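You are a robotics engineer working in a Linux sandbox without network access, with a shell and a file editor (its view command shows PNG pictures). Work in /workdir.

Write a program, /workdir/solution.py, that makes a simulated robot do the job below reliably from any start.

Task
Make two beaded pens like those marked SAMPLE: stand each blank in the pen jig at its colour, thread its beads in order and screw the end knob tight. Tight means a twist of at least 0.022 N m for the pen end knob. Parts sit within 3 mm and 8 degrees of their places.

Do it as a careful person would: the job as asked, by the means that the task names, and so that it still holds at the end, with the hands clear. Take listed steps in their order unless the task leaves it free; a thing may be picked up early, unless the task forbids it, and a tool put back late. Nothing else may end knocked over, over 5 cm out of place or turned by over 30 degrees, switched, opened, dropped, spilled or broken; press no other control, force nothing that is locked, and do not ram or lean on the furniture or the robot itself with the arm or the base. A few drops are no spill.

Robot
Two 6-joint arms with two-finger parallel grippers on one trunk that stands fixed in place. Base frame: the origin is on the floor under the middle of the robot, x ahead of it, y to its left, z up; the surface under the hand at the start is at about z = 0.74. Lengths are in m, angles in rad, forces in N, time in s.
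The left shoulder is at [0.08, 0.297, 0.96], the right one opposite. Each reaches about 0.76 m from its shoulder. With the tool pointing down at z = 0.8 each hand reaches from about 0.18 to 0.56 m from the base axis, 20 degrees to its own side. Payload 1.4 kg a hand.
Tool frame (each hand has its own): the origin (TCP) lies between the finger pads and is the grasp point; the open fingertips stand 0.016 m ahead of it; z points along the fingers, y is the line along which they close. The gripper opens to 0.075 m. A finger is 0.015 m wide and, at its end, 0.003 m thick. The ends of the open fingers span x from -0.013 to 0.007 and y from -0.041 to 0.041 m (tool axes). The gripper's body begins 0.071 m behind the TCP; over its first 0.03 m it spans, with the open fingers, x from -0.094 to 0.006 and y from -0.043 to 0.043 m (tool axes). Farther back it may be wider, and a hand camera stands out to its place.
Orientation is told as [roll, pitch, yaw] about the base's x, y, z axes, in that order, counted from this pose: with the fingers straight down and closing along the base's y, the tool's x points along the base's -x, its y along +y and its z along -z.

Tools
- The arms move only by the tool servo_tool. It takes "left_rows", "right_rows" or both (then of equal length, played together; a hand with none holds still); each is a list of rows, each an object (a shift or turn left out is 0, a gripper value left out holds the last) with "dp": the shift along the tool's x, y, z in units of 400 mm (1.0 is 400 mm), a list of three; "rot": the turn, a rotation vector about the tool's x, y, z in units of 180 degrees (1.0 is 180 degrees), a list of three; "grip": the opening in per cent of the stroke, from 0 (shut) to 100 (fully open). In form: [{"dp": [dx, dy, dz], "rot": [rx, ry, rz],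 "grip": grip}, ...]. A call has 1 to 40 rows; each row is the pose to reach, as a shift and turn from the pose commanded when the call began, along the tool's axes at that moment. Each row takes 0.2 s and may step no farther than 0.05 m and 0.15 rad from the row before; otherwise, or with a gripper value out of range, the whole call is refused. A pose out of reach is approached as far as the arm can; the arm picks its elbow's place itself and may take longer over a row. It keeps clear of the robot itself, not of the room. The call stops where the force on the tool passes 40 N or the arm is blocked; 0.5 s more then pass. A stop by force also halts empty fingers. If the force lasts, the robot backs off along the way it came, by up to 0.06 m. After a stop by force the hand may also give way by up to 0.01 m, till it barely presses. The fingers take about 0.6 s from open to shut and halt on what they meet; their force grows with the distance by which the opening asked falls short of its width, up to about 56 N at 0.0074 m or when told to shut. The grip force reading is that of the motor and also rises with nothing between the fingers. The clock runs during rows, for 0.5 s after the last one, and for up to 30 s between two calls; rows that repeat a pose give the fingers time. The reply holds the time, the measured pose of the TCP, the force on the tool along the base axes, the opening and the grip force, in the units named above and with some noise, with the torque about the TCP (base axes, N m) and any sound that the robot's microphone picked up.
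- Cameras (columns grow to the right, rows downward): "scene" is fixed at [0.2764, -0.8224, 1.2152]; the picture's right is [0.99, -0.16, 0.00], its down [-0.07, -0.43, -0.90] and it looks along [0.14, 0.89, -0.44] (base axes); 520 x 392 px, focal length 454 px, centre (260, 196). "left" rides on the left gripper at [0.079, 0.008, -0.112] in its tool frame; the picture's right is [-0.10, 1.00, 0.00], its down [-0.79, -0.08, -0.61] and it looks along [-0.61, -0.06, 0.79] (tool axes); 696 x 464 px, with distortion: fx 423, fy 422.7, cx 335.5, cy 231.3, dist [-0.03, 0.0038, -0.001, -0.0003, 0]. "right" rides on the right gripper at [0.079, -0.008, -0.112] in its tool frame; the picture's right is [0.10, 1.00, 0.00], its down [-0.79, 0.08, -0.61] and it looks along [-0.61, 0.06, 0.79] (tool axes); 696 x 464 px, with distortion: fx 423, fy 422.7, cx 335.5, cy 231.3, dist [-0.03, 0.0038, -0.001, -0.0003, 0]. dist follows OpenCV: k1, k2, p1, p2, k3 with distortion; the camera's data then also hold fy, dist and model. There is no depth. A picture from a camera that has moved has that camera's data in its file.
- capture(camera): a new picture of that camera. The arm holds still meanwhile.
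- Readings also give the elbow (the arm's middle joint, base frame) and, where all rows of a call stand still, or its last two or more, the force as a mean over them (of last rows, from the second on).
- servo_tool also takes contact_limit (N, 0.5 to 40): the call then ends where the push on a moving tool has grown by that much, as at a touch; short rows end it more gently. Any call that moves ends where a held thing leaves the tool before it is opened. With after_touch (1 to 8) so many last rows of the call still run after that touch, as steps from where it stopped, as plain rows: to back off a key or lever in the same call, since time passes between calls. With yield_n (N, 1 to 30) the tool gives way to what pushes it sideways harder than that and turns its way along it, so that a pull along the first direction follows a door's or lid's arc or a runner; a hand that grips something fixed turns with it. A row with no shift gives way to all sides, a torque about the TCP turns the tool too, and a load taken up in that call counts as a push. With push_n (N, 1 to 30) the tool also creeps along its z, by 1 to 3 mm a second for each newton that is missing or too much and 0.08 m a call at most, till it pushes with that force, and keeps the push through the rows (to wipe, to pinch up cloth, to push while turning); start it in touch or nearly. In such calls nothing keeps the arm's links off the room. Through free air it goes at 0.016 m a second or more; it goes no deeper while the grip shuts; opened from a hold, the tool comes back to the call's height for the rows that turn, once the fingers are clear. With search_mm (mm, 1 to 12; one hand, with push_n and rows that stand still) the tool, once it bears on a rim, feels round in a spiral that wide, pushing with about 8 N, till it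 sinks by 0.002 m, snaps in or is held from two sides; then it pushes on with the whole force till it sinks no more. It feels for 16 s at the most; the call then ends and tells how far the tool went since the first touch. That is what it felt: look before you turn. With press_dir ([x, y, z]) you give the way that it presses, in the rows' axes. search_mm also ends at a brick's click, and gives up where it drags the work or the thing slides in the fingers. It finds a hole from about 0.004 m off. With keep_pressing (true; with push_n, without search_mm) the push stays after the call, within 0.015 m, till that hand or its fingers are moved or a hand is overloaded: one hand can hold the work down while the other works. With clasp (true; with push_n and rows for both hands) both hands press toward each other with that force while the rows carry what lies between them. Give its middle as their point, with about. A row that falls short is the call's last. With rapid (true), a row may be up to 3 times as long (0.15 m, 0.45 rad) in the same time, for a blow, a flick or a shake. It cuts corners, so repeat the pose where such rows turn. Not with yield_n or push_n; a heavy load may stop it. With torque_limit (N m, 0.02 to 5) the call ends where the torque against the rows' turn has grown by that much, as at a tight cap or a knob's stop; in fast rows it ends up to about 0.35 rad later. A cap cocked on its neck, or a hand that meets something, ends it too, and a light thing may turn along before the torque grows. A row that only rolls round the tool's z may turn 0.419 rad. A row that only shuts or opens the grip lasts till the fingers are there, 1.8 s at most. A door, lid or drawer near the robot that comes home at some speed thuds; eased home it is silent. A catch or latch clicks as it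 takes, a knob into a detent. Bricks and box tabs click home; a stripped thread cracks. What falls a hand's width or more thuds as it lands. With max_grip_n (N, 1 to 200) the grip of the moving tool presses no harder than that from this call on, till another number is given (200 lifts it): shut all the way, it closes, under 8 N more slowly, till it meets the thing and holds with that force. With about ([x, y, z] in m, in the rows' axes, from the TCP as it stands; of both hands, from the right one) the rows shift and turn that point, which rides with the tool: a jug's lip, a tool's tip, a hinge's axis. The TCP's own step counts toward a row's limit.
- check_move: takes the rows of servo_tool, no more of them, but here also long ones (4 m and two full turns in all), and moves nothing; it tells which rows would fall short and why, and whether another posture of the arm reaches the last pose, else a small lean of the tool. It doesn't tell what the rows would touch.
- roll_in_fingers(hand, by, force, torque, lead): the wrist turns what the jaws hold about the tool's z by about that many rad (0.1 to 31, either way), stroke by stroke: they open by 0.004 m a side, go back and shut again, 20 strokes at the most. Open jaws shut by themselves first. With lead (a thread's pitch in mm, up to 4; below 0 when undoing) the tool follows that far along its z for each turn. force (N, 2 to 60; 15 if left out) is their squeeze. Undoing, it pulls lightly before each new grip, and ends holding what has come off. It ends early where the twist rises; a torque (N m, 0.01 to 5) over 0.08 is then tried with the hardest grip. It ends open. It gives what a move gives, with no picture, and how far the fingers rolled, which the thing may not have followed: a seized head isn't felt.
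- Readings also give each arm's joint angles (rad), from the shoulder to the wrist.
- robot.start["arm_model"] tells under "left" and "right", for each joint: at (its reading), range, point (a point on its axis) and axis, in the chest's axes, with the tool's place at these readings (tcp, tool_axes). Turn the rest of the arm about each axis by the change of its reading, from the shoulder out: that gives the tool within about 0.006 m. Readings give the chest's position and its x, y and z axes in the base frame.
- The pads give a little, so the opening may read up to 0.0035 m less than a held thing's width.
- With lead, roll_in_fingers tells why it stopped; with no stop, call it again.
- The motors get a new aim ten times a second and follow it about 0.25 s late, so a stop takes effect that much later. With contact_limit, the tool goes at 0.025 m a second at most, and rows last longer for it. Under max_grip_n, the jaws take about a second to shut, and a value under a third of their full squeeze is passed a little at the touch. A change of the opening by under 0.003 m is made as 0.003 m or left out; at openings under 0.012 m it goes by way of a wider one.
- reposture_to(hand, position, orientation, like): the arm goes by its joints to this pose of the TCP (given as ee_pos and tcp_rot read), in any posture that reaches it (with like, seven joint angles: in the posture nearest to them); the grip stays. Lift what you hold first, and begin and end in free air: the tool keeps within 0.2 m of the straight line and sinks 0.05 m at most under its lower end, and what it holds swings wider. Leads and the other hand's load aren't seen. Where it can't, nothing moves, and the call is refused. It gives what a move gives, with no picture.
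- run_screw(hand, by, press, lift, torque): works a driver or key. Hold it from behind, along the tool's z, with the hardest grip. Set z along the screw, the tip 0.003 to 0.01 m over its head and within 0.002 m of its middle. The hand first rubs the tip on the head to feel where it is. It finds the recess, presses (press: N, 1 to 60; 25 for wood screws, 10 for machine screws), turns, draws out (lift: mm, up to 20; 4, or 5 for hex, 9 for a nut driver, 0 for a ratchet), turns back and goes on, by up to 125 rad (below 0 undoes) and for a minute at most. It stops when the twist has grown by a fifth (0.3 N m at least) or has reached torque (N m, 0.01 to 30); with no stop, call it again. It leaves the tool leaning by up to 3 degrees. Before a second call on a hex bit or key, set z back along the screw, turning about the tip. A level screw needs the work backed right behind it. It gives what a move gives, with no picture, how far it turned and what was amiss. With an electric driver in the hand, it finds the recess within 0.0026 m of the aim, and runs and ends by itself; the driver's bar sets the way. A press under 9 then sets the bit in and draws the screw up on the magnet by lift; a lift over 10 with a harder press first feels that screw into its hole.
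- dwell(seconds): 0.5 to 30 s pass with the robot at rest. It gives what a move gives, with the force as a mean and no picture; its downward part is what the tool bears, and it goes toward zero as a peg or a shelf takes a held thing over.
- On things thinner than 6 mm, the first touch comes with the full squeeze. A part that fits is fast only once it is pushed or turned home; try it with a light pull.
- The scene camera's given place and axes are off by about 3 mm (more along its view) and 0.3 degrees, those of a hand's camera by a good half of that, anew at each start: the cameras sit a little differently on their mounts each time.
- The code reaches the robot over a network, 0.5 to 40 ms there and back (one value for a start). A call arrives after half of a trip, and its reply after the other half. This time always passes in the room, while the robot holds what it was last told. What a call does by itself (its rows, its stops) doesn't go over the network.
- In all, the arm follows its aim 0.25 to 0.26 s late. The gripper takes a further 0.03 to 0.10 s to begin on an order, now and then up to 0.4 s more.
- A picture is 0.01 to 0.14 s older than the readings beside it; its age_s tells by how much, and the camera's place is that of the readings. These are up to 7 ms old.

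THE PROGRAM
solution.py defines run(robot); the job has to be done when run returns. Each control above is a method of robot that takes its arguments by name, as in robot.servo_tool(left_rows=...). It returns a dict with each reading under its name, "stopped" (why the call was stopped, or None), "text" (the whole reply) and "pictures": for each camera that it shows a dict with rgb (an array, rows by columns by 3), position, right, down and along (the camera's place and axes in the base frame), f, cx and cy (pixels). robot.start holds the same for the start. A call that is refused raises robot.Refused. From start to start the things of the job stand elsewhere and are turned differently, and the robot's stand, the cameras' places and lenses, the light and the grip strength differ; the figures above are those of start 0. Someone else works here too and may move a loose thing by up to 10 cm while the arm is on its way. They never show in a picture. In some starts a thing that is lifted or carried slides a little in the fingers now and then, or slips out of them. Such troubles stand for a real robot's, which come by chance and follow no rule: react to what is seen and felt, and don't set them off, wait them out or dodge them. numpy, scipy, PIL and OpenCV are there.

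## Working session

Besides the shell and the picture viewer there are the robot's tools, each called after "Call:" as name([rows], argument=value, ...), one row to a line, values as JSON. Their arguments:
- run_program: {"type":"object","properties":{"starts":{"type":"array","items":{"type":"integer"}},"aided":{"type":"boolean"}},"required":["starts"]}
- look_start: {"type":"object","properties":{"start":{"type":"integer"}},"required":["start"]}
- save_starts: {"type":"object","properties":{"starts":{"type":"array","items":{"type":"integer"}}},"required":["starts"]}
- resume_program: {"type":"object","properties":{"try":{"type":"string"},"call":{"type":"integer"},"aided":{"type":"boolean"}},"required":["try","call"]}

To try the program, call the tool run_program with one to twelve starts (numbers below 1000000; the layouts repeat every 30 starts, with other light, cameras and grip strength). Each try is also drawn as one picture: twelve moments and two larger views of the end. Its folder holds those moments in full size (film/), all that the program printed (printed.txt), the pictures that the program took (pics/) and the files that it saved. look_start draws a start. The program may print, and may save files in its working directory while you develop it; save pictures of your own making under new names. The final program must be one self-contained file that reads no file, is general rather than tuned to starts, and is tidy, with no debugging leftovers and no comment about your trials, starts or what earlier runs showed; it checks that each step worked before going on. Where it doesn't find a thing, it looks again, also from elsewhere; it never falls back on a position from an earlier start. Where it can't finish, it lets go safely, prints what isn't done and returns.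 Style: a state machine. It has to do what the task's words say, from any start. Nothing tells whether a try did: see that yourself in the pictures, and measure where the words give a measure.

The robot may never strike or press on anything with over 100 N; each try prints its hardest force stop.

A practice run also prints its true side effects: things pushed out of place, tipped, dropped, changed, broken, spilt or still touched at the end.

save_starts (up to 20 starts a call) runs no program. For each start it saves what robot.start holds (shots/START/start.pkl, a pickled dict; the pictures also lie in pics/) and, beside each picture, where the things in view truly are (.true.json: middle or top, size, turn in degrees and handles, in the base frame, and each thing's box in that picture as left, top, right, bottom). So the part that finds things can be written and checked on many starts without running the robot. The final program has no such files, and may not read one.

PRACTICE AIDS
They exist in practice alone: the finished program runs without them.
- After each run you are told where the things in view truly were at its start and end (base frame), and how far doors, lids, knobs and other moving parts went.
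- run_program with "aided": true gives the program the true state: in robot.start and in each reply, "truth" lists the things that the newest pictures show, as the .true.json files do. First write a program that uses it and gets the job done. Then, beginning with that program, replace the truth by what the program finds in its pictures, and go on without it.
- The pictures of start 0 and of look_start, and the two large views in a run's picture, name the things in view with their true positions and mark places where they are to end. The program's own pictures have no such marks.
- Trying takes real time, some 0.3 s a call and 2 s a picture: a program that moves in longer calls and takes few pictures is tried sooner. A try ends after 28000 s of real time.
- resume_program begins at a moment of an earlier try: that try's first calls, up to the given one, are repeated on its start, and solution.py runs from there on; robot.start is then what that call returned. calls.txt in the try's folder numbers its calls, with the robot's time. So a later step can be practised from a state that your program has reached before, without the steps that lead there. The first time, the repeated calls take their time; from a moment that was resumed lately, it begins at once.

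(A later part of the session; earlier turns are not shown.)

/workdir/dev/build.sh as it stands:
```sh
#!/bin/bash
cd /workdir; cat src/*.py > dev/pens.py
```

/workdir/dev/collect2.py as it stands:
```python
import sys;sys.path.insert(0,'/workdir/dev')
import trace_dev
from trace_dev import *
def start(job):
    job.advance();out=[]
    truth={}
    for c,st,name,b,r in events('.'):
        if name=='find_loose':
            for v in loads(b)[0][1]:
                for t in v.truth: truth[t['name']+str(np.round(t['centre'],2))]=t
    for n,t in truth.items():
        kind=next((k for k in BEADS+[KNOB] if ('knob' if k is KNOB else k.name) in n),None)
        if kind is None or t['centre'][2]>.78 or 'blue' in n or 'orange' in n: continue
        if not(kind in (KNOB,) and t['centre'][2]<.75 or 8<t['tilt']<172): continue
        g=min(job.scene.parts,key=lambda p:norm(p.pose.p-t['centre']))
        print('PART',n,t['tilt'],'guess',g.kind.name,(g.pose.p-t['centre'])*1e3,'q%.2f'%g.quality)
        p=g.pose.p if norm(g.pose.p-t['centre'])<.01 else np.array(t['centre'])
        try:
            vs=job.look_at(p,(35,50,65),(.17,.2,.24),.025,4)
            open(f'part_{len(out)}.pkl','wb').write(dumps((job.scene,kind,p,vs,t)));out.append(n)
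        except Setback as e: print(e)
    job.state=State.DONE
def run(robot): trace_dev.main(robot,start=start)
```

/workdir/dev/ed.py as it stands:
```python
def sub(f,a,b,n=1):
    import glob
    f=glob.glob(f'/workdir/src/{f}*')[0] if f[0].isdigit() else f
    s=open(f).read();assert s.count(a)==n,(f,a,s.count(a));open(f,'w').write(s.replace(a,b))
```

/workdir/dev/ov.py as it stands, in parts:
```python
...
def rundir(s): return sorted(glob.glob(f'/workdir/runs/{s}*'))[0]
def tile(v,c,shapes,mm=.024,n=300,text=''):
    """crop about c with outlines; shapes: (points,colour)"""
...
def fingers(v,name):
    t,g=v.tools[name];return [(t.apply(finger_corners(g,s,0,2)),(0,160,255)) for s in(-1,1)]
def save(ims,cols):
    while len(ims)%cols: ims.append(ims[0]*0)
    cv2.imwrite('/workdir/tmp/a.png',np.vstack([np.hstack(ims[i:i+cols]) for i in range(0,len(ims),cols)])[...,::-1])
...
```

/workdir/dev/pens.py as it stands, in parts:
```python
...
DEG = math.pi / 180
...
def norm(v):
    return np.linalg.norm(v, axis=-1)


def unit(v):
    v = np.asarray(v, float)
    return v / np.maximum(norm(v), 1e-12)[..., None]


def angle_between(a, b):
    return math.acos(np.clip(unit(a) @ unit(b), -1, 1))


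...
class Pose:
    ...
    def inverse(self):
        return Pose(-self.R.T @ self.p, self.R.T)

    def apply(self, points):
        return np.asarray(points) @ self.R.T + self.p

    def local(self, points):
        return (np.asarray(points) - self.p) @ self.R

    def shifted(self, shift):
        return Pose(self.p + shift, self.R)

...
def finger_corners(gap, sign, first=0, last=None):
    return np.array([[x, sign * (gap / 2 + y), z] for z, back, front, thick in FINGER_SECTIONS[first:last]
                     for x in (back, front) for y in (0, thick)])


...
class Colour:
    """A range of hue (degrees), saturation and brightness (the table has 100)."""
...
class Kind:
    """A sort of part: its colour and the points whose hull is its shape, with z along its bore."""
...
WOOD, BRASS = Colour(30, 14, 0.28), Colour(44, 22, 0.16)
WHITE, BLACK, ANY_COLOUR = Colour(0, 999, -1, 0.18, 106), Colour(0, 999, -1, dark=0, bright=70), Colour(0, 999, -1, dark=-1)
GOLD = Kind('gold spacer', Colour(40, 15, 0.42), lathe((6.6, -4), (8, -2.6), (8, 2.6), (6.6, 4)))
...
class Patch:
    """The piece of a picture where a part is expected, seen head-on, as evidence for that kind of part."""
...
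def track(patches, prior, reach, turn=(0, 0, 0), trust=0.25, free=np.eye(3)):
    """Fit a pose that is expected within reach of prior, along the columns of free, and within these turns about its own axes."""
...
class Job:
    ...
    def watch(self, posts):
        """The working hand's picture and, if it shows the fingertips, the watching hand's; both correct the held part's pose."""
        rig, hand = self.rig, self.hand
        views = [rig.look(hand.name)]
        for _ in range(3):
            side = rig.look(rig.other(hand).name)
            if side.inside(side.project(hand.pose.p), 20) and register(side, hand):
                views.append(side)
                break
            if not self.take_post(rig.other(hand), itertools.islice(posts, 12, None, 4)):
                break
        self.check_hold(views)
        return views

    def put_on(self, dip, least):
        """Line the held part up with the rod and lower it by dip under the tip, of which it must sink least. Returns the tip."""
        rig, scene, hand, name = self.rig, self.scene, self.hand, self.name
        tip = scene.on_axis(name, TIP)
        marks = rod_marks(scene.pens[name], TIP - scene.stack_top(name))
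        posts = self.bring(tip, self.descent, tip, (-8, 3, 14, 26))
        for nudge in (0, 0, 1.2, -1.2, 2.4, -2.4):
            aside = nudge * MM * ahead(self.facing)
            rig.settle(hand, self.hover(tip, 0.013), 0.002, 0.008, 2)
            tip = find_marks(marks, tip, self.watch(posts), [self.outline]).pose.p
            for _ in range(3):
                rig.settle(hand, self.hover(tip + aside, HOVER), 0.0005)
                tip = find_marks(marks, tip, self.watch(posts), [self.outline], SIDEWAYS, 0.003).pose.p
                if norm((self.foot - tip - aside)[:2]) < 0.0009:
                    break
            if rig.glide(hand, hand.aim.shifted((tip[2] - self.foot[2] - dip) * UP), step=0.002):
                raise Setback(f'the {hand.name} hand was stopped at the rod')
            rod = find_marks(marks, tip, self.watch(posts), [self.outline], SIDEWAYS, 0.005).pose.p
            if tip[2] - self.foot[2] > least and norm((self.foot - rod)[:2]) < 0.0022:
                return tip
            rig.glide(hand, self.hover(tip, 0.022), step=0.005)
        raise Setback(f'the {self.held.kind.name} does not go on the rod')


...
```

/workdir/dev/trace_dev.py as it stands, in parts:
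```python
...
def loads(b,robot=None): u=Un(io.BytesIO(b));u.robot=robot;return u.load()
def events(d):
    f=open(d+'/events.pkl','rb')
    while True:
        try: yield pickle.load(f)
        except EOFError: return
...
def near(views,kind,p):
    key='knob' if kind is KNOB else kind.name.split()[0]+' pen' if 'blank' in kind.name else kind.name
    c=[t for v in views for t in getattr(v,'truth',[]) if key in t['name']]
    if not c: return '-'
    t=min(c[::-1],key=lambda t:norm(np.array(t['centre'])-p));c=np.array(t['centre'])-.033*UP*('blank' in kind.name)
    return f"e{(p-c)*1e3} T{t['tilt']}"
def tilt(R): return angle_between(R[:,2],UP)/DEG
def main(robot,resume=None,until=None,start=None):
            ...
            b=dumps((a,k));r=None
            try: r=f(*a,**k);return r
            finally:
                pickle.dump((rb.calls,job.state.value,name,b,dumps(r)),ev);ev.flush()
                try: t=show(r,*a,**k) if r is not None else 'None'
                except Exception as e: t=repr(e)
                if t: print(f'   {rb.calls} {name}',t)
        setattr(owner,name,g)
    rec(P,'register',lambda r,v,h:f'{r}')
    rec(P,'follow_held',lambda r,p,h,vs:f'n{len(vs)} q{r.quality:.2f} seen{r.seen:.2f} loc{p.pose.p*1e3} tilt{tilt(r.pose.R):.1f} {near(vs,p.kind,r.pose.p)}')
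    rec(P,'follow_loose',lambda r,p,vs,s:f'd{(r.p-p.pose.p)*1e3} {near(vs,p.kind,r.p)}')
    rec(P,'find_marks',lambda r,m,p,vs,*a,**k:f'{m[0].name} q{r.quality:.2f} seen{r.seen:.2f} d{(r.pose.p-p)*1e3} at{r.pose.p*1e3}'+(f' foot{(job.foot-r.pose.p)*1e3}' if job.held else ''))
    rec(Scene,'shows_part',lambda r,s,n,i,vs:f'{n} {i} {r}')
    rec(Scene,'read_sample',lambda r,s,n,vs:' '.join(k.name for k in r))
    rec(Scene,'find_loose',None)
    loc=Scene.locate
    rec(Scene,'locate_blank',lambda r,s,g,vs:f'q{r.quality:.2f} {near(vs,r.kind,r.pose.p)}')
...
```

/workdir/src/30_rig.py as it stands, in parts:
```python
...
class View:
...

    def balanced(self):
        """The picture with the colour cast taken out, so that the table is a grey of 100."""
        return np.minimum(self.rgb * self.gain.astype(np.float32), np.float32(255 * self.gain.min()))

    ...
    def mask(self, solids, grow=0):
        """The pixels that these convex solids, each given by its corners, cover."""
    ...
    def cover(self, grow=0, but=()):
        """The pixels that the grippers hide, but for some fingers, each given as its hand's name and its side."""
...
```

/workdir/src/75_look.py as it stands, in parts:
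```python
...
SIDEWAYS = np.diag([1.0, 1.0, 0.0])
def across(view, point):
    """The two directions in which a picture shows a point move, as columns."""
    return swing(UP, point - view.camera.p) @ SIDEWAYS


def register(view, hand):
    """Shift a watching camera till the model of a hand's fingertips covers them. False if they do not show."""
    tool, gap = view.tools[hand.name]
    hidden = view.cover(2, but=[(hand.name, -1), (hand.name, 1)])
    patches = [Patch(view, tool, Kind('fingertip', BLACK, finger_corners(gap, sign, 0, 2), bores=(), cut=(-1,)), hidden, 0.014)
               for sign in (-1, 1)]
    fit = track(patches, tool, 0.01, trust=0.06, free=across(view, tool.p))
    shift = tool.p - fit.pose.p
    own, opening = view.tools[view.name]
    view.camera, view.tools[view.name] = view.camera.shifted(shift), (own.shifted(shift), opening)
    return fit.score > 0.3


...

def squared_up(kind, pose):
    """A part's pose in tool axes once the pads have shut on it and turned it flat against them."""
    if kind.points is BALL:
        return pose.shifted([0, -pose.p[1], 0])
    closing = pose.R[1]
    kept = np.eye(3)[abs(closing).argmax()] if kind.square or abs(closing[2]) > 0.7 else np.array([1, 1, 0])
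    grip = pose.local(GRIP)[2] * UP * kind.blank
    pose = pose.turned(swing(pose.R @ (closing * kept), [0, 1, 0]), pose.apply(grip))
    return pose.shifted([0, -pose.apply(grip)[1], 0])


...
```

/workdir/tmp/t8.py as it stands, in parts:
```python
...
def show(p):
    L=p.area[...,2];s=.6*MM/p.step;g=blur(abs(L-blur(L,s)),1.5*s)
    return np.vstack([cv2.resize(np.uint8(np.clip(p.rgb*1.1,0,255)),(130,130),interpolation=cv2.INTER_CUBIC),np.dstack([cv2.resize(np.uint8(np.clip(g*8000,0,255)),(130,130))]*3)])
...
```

View /workdir/tmp/a.png

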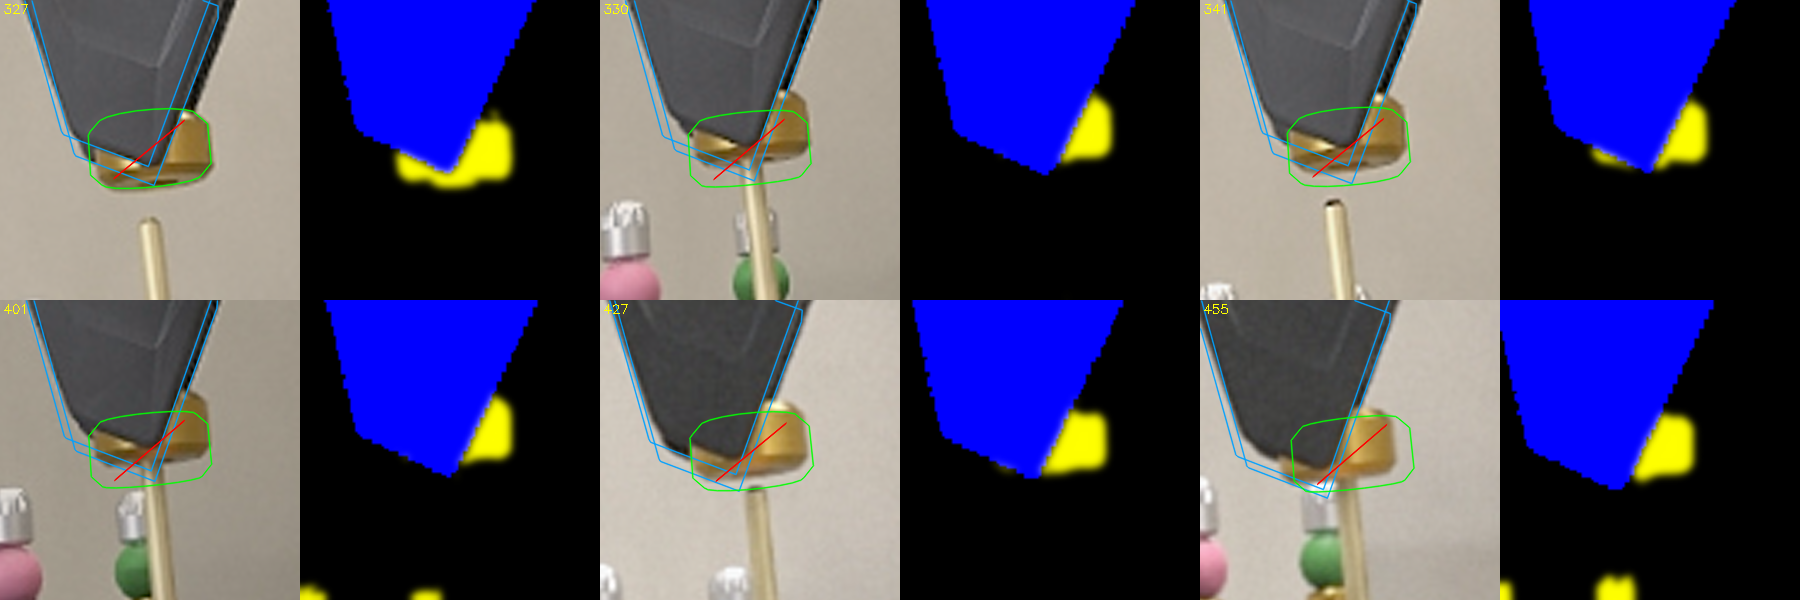

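```bash
cd /workdir && python - <<'E'
import sys,re;sys.path.insert(0,'dev')
from ed import sub
s=open('src/75_look.py').read()
a=s.index('def register(');b=s.index('def squared_up(')
s=s[:a]+'''def far_finger(view, tool):
    return 1 if tool.local(view.camera.p)[1] < 0 else -1


def register(view, hand, outline):
    """Shift a watching camera till the model of a hand's fingertips covers them. False if they do not show."""
    tool, gap = view.tools[hand.name]
    hidden = view.cover(2, but=[(hand.name, -1), (hand.name, 1)])
    patches = [Patch(view, tool, Kind('fingertip', BLACK, finger_corners(gap, sign, 0, 2), bores=(), cut=(-1,)),
                     hidden | view.mask([outline] * (sign == far_finger(view, tool)), 4), 0.014) for sign in (-1, 1)]
    fit = track(patches, tool, 0.01, trust=0.06, free=across(view, tool.p))
    view.shift(tool.p - fit.pose.p)
    return fit.score > 0.25


def follow_held(part, hand, views):
    """Fit a part that a hand holds; its pose is given, and corrected, in the tool's axes.

    The hand's own picture comes first and fixes the line on which the part lies. A watching camera tells
    its place on that line, and is shifted by what is left over, so that it measures from the part itself."""
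    tool, kind, own = hand.pose, part.kind, views[0]
    pose = tool @ part.pose
    front, side = (dataclasses.replace(kind, colour=colour) if kind.colour is WHITE else kind for colour in (ANY_COLOUR, Contrast))
    turn = (0.02 * kind.blank, 0.02 * kind.blank, 0)
    patches = [Patch(own, pose, front, own.cover(1), 0.011)]

    def or_tilted(fit, free):
        tilted = track(patches, fit.pose, 0.003, (0.2, 0.2, 0), 0.08, free)
        return tilted if tilted.score > fit.score + 0.06 and angle_between(tilted.pose.R[:, 2], fit.pose.R[:, 2]) > 7 * DEG else fit

    fit = or_tilted(track(patches, pose, 0.005, turn, 0.15, across(own, pose.p)), across(own, pose.p))
    pose = fit.pose
    for view in views[1:]:
        hidden = view.cover(1, but=[(hand.name, far_finger(view, tool))])
        flat, ray = across(view, pose.p), unit(pose.p - own.camera.p)
        offset = track([Patch(view, pose, side, hidden, 0.011)], pose, 0.006, trust=0.08, free=flat).pose.p - pose.p
        slant = flat @ flat.T @ ray
        slide = offset @ slant / (slant @ slant + 0.1)
        slide *= 0.6 * (norm(offset - slide * slant) < 0.0012)
        pose = pose.shifted(slide * ray)
        view.shift(slide * slant - offset)
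        patches.append(Patch(view, pose, side, hidden, 0.011))
        pose = or_tilted(track(patches, pose, 0.001, turn, 0.5), np.eye(3)).pose
    part.pose = tool.inverse() @ pose
    return fit


'''+s[b:]
open('src/75_look.py','w').write(s)
sub('30','''    def balanced(self):''','''    def shift(self, shift):
        tool, gap = self.tools[self.name]
        self.camera, self.tools[self.name] = self.camera.shifted(shift), (tool.shifted(shift), gap)

    def balanced(self):''')
sub('50',"Colour(0, 999, -1, dark=0, bright=70)","Colour(0, 999, -1, 0.38, 0, 70)")
sub('80',"register(side, hand):","register(side, hand, self.outline):")
sub('80',"[self.outline], SIDEWAYS, 0.003).pose.p","[self.outline], np.diag([1, 1, 0.5]), 0.003).pose.p")
sub('dev/trace_dev.py',"lambda r,v,h:f'{r}'","lambda r,v,h,o:f'{r}'")
E
cat > dev/reheld.py <<'E'
import sys;sys.path.insert(0,'/workdir/dev')
from ov import *
# re-run register + follow_held on recorded events, chaining the poses; args: [v] [kinds=a,b] run:a-b ...
ims=[];kinds=None;verbose=False;allr=[]
def flush(ep):
    if len(ep)>2:
        L=np.array([e[2] for e in ep]);T=np.array([e[3] for e in ep]);m=np.median(L[1:],0)
        print(run,ep[0][0],ep[0][1],'n',len(ep),'first',L[0]-m,'max dev %.1f'%norm(L[2:]-m).max(),'tilt err %.0f'%abs(T).max(),'shift max %.1f'%max(e[4] for e in ep),'regfail',sum(not e[5] for e in ep))
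    ep.clear()
for spec in sys.argv[1:]:
  if spec=='v': verbose=True;continue
  if spec.startswith('kinds='): kinds=spec[6:].split(',');continue
  run,rng=spec.split(':');lo,hi=map(int,(rng.split('-')*2)[:2]);last=None;raw={};ep=[]
  for c,st,name,b,r in events(rundir(run)):
    if name=='register': raw[c]=b
    if name=='follow_held' and lo<=c<=hi:
        (part,hand,vs),k=loads(b);ok=True;sh=0
        if kinds and not any(k in part.kind.name for k in kinds): continue
        if st=='pick': flush(ep)
        elif last is not None: part.pose=last
        if len(vs)>1:
            vs[1]=loads(raw[c])[0][0];ok=register(vs[1],hand,(hand.pose@part.pose).apply(part.kind.points));p0=vs[1].camera.p
        f=follow_held(part,hand,vs);last=part.pose;w=hand.pose@part.pose
        if len(vs)>1: sh=norm(vs[1].camera.p-p0)*1e3
        nr=near(vs,part.kind,w.p);T=float(nr.split('T')[-1]) if 'T' in nr else 0;tl=tilt(w.R)
        ep.append((c,part.kind.name,part.pose.p*1e3,min(tl,180-tl)-min(T,180-T),sh,ok))
        if verbose: print(c,part.kind.name,len(vs),'q%.2f'%f.quality,'loc',part.pose.p*1e3,'tilt%.1f'%tl,'sh%.1f'%sh,ok,nr)
        if len(vs)>1: ims+=[tile(v,w.p,fingers(v,hand.name)*(v is vs[1])+[(w.apply(part.kind.points),(0,255,0))],.05 if part.kind.blank else .022,n=220) for v in vs[1:]]
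  flush(ep)
keep=np.unique(np.linspace(0,len(ims)-1,min(len(ims),32)).astype(int))
save([ims[i] for i in keep],8)
E
sh dev/build.sh; rm -f tmp/a.png; time python dev/reheld.py 025_start0:0-900 025_start1:0-900 025_start2:0-900 025_start3:0-900
```

```text
025_start0 69 pink blank n 3 first [ 0.1 -0.1  0.2] max dev 0.1 tilt err 1 shift max 0.5 regfail 0
025_start0 101 teal blank n 3 first [ 0.1  0.3 -0.1] max dev 0.2 tilt err 0 shift max 4.3 regfail 0
025_start0 133 cream ball n 4 first [-0.5  0.2  0.7] max dev 0.1 tilt err 1 shift max 0.5 regfail 0
025_start1 69 pink blank n 3 first [-0.4  0.2  1.2] max dev 0.1 tilt err 1 shift max 2.1 regfail 0
025_start1 102 teal blank n 4 first [0.2 0.2 0.1] max dev 0.1 tilt err 1 shift max 3.8 regfail 0
025_start1 160 purple cube n 4 first [-1.3  0.   2.9] max dev 0.3 tilt err 1 shift max 2.1 regfail 0
025_start1 197 yellow daisy n 4 first [-0.9  0.   1.4] max dev 0.4 tilt err 0 shift max 1.1 regfail 0
025_start1 233 white barrel n 25 first [-0.3  1.2  0.4] max dev 0.2 tilt err 1 shift max 0.9 regfail 0
025_start1 376 cream ball n 4 first [-1.4  0.4  2.8] max dev 0.5 tilt err 0 shift max 1.8 regfail 0
025_start1 413 gold spacer n 16 first [-0.8  0.1  1.1] max dev 1.6 tilt err 8 shift max 4.5 regfail 0
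025_start1 510 red book n 6 first [-0.4 -0.1  0.5] max dev 0.2 tilt err 0 shift max 0.5 regfail 0
025_start1 562 gold spacer n 16 first [-1.1  0.3  1.7] max dev 2.4 tilt err 4 shift max 5.7 regfail 0
025_start1 652 pink ball n 4 first [-0.2  0.1  0.3] max dev 0.1 tilt err 0 shift max 0.6 regfail 0
025_start1 686 white barrel n 4 first [-0.7  0.1  0.8] max dev 0.2 tilt err 0 shift max 0.6 regfail 0
025_start1 721 gold spacer n 4 first [-0.3  0.1  0.4] max dev 0.6 tilt err 1 shift max 0.6 regfail 0
025_start2 69 pink blank n 3 first [-0.3  0.1  1.6] max dev 0.3 tilt err 1 shift max 1.3 regfail 0
025_start2 101 teal blank n 3 first [ 0.5  0.1 -1. ] max dev 0.2 tilt err 1 shift max 0.7 regfail 0
025_start2 135 cream ball n 5 first [0.4 0.1 0. ] max dev 0.1 tilt err 1 shift max 0.2 regfail 0
025_start2 179 gold spacer n 11 first [ 0.3  0.  -0.2] max dev 0.2 tilt err 1 shift max 5.5 regfail 0
025_start2 265 red book n 5 first [-0.7 -0.1  1.2] max dev 0.3 tilt err 1 shift max 0.9 regfail 0
025_start2 306 gold spacer n 28 first [-1.1  0.   1.8] max dev 2.0 tilt err 1 shift max 4.3 regfail 0
025_start2 571 pink ball n 4 first [-0.4 -0.   0.7] max dev 0.2 tilt err 1 shift max 0.5 regfail 0
025_start3 69 pink blank n 3 first [-0.1  0.1  1.4] max dev 0.2 tilt err 1 shift max 1.1 regfail 0
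025_start3 99 teal blank n 3 first [0.1 0.1 0. ] max dev 0.1 tilt err 1 shift max 4.4 regfail 0
025_start3 129 cream ball n 5 first [ 0.4  0.1 -0.5] max dev 0.1 tilt err 1 shift max 0.3 regfail 0
025_start3 174 gold spacer n 4 first [ 0.1  0.2 -0.2] max dev 0.1 tilt err 1 shift max 0.7 regfail 0
025_start3 212 red book n 4 first [-0.8  0.1  0.8] max dev 0.2 tilt err 1 shift max 0.7 regfail 0
025_start3 246 gold spacer n 4 first [-0.4 -0.   0.3] max dev 0.1 tilt err 1 shift max 0.8 regfail 0
025_start3 283 pink ball n 4 first [ 0.1  0.  -0.2] max dev 0.1 tilt err 0 shift max 0.3 regfail 0
025_start3 323 purple cube n 7 first [-1.2  0.1 -0.7] max dev 0.1 tilt err 2 shift max 4.0 regfail 0
025_start3 372 yellow daisy n 4 first [-0.3 -0.2  0.3] max dev 0.3 tilt err 1 shift max 0.9 regfail 0
025_start3 405 white barrel n 4 first [ 0.3 -0.1 -0.4] max dev 0.1 tilt err 0 shift max 0.5 regfail 0
025_start3 442 gold spacer n 4 first [-0.5  0.   0.9] max dev 0.4 tilt err 1 shift max 1.1 regfail 0
025_start3 477 green ball n 4 first [ 0.1 -0.2 -0.2] max dev 0.1 tilt err 7 shift max 0.7 regfail 0
025_start3 576 end knob n 9 first [-0.6  0.   1.5] max dev 0.9 tilt err 6 shift max 1.0 regfail 0
real	1m8.344s
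user	1m7.453s
sys	0m1.028s
```

View /workdir/tmp/a.png

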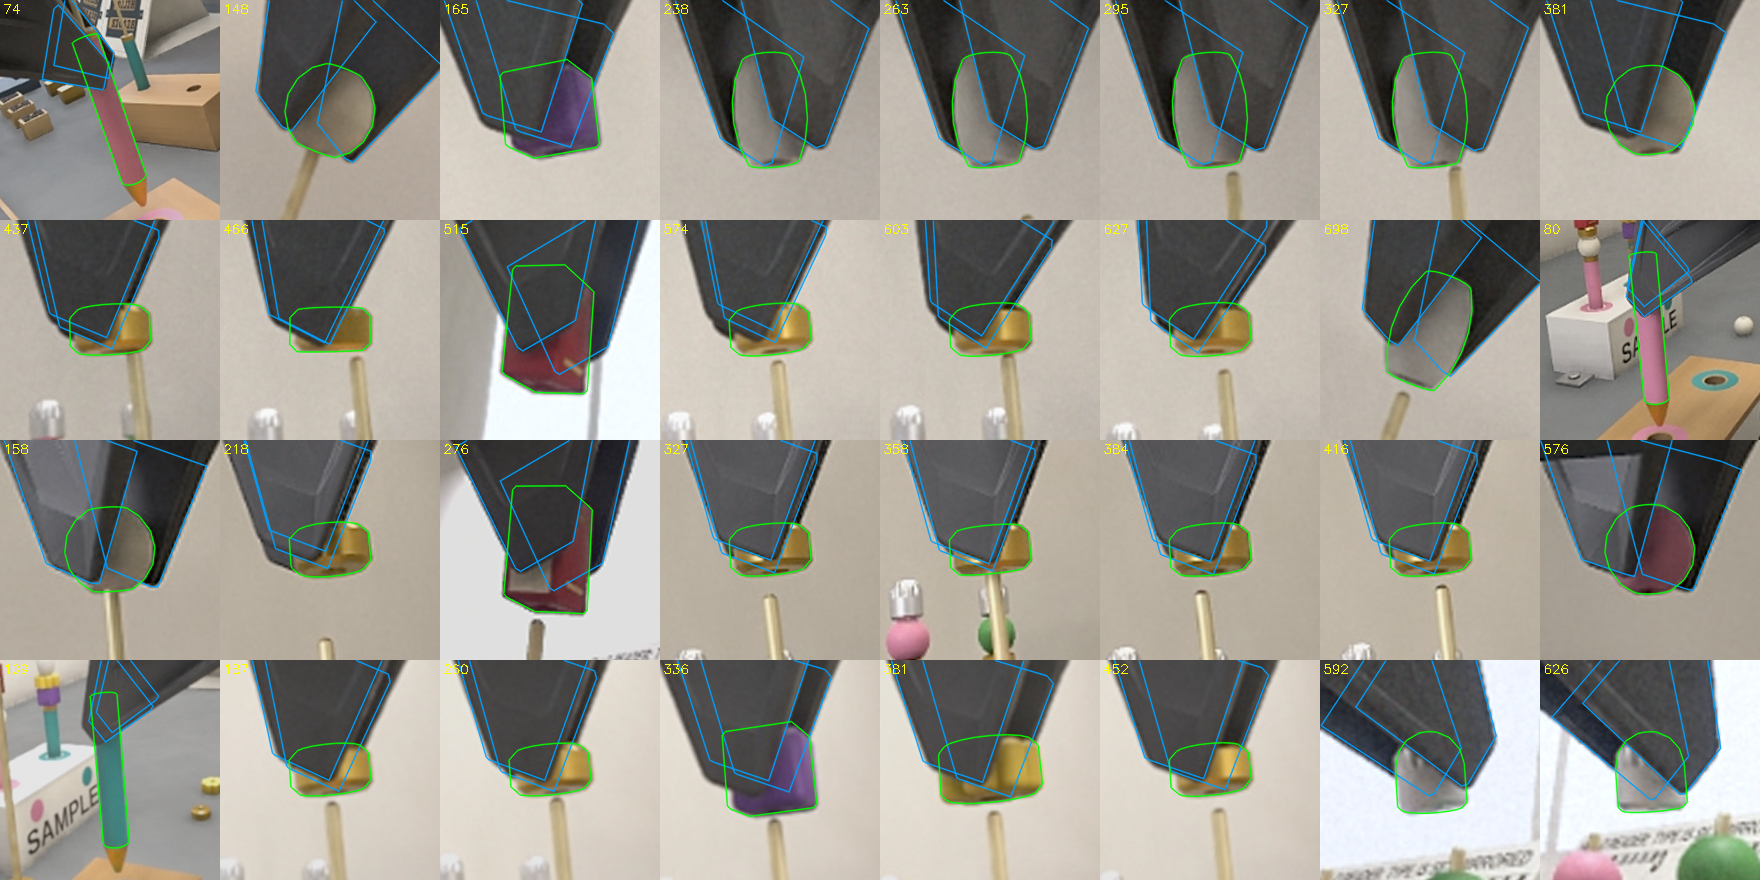

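```bash
cd /workdir && ls && ls src dev && wc -l src/* && cat dev/go.sh dev/build.sh && cat solution.py | head -30
```

```text
dev
pics
runs
shots
solution.py
src
start0
tmp
dev:
__pycache__
base.py
build.sh
collect2.py
crop.py
data.py
ed.py
go.sh
kfit.py
lg.sh
m.py
mont.py
ov.py
pens.py
reheld.py
sfm.py
tloc.py
tplan.py
trace_dev.py
tscene.py
why.py
xp.py

src:
00_head.py
10_geom.py
20_arm.py
30_rig.py
40_calib.py
50_parts.py
60_scene.py
70_plan.py
75_look.py
80_job.py
    31 src/00_head.py
   100 src/10_geom.py
   229 src/20_arm.py
   290 src/30_rig.py
   134 src/40_calib.py
   279 src/50_parts.py
   320 src/60_scene.py
   248 src/70_plan.py
   109 src/75_look.py
   523 src/80_job.py
  2263 total
#!/bin/bash
# go.sh [checkpoint|-] [until-expression]
cd /workdir; sh dev/build.sh
R=None; [ -n "$1" ] && [ "$1" != "-" ] && R="'$(ls /workdir/runs/$1)'"
cat > solution.py <<EOT
import sys;sys.path.insert(0,'/workdir/dev')
import trace_dev
def run(robot):
    trace_dev.main(robot,resume=$R,until=lambda j:${2:-False})
EOT
python -c "import solution"
#!/bin/bash
cd /workdir; cat src/*.py > dev/pens.py
import sys;sys.path.insert(0,'/workdir/dev')
from collect2 import run
```

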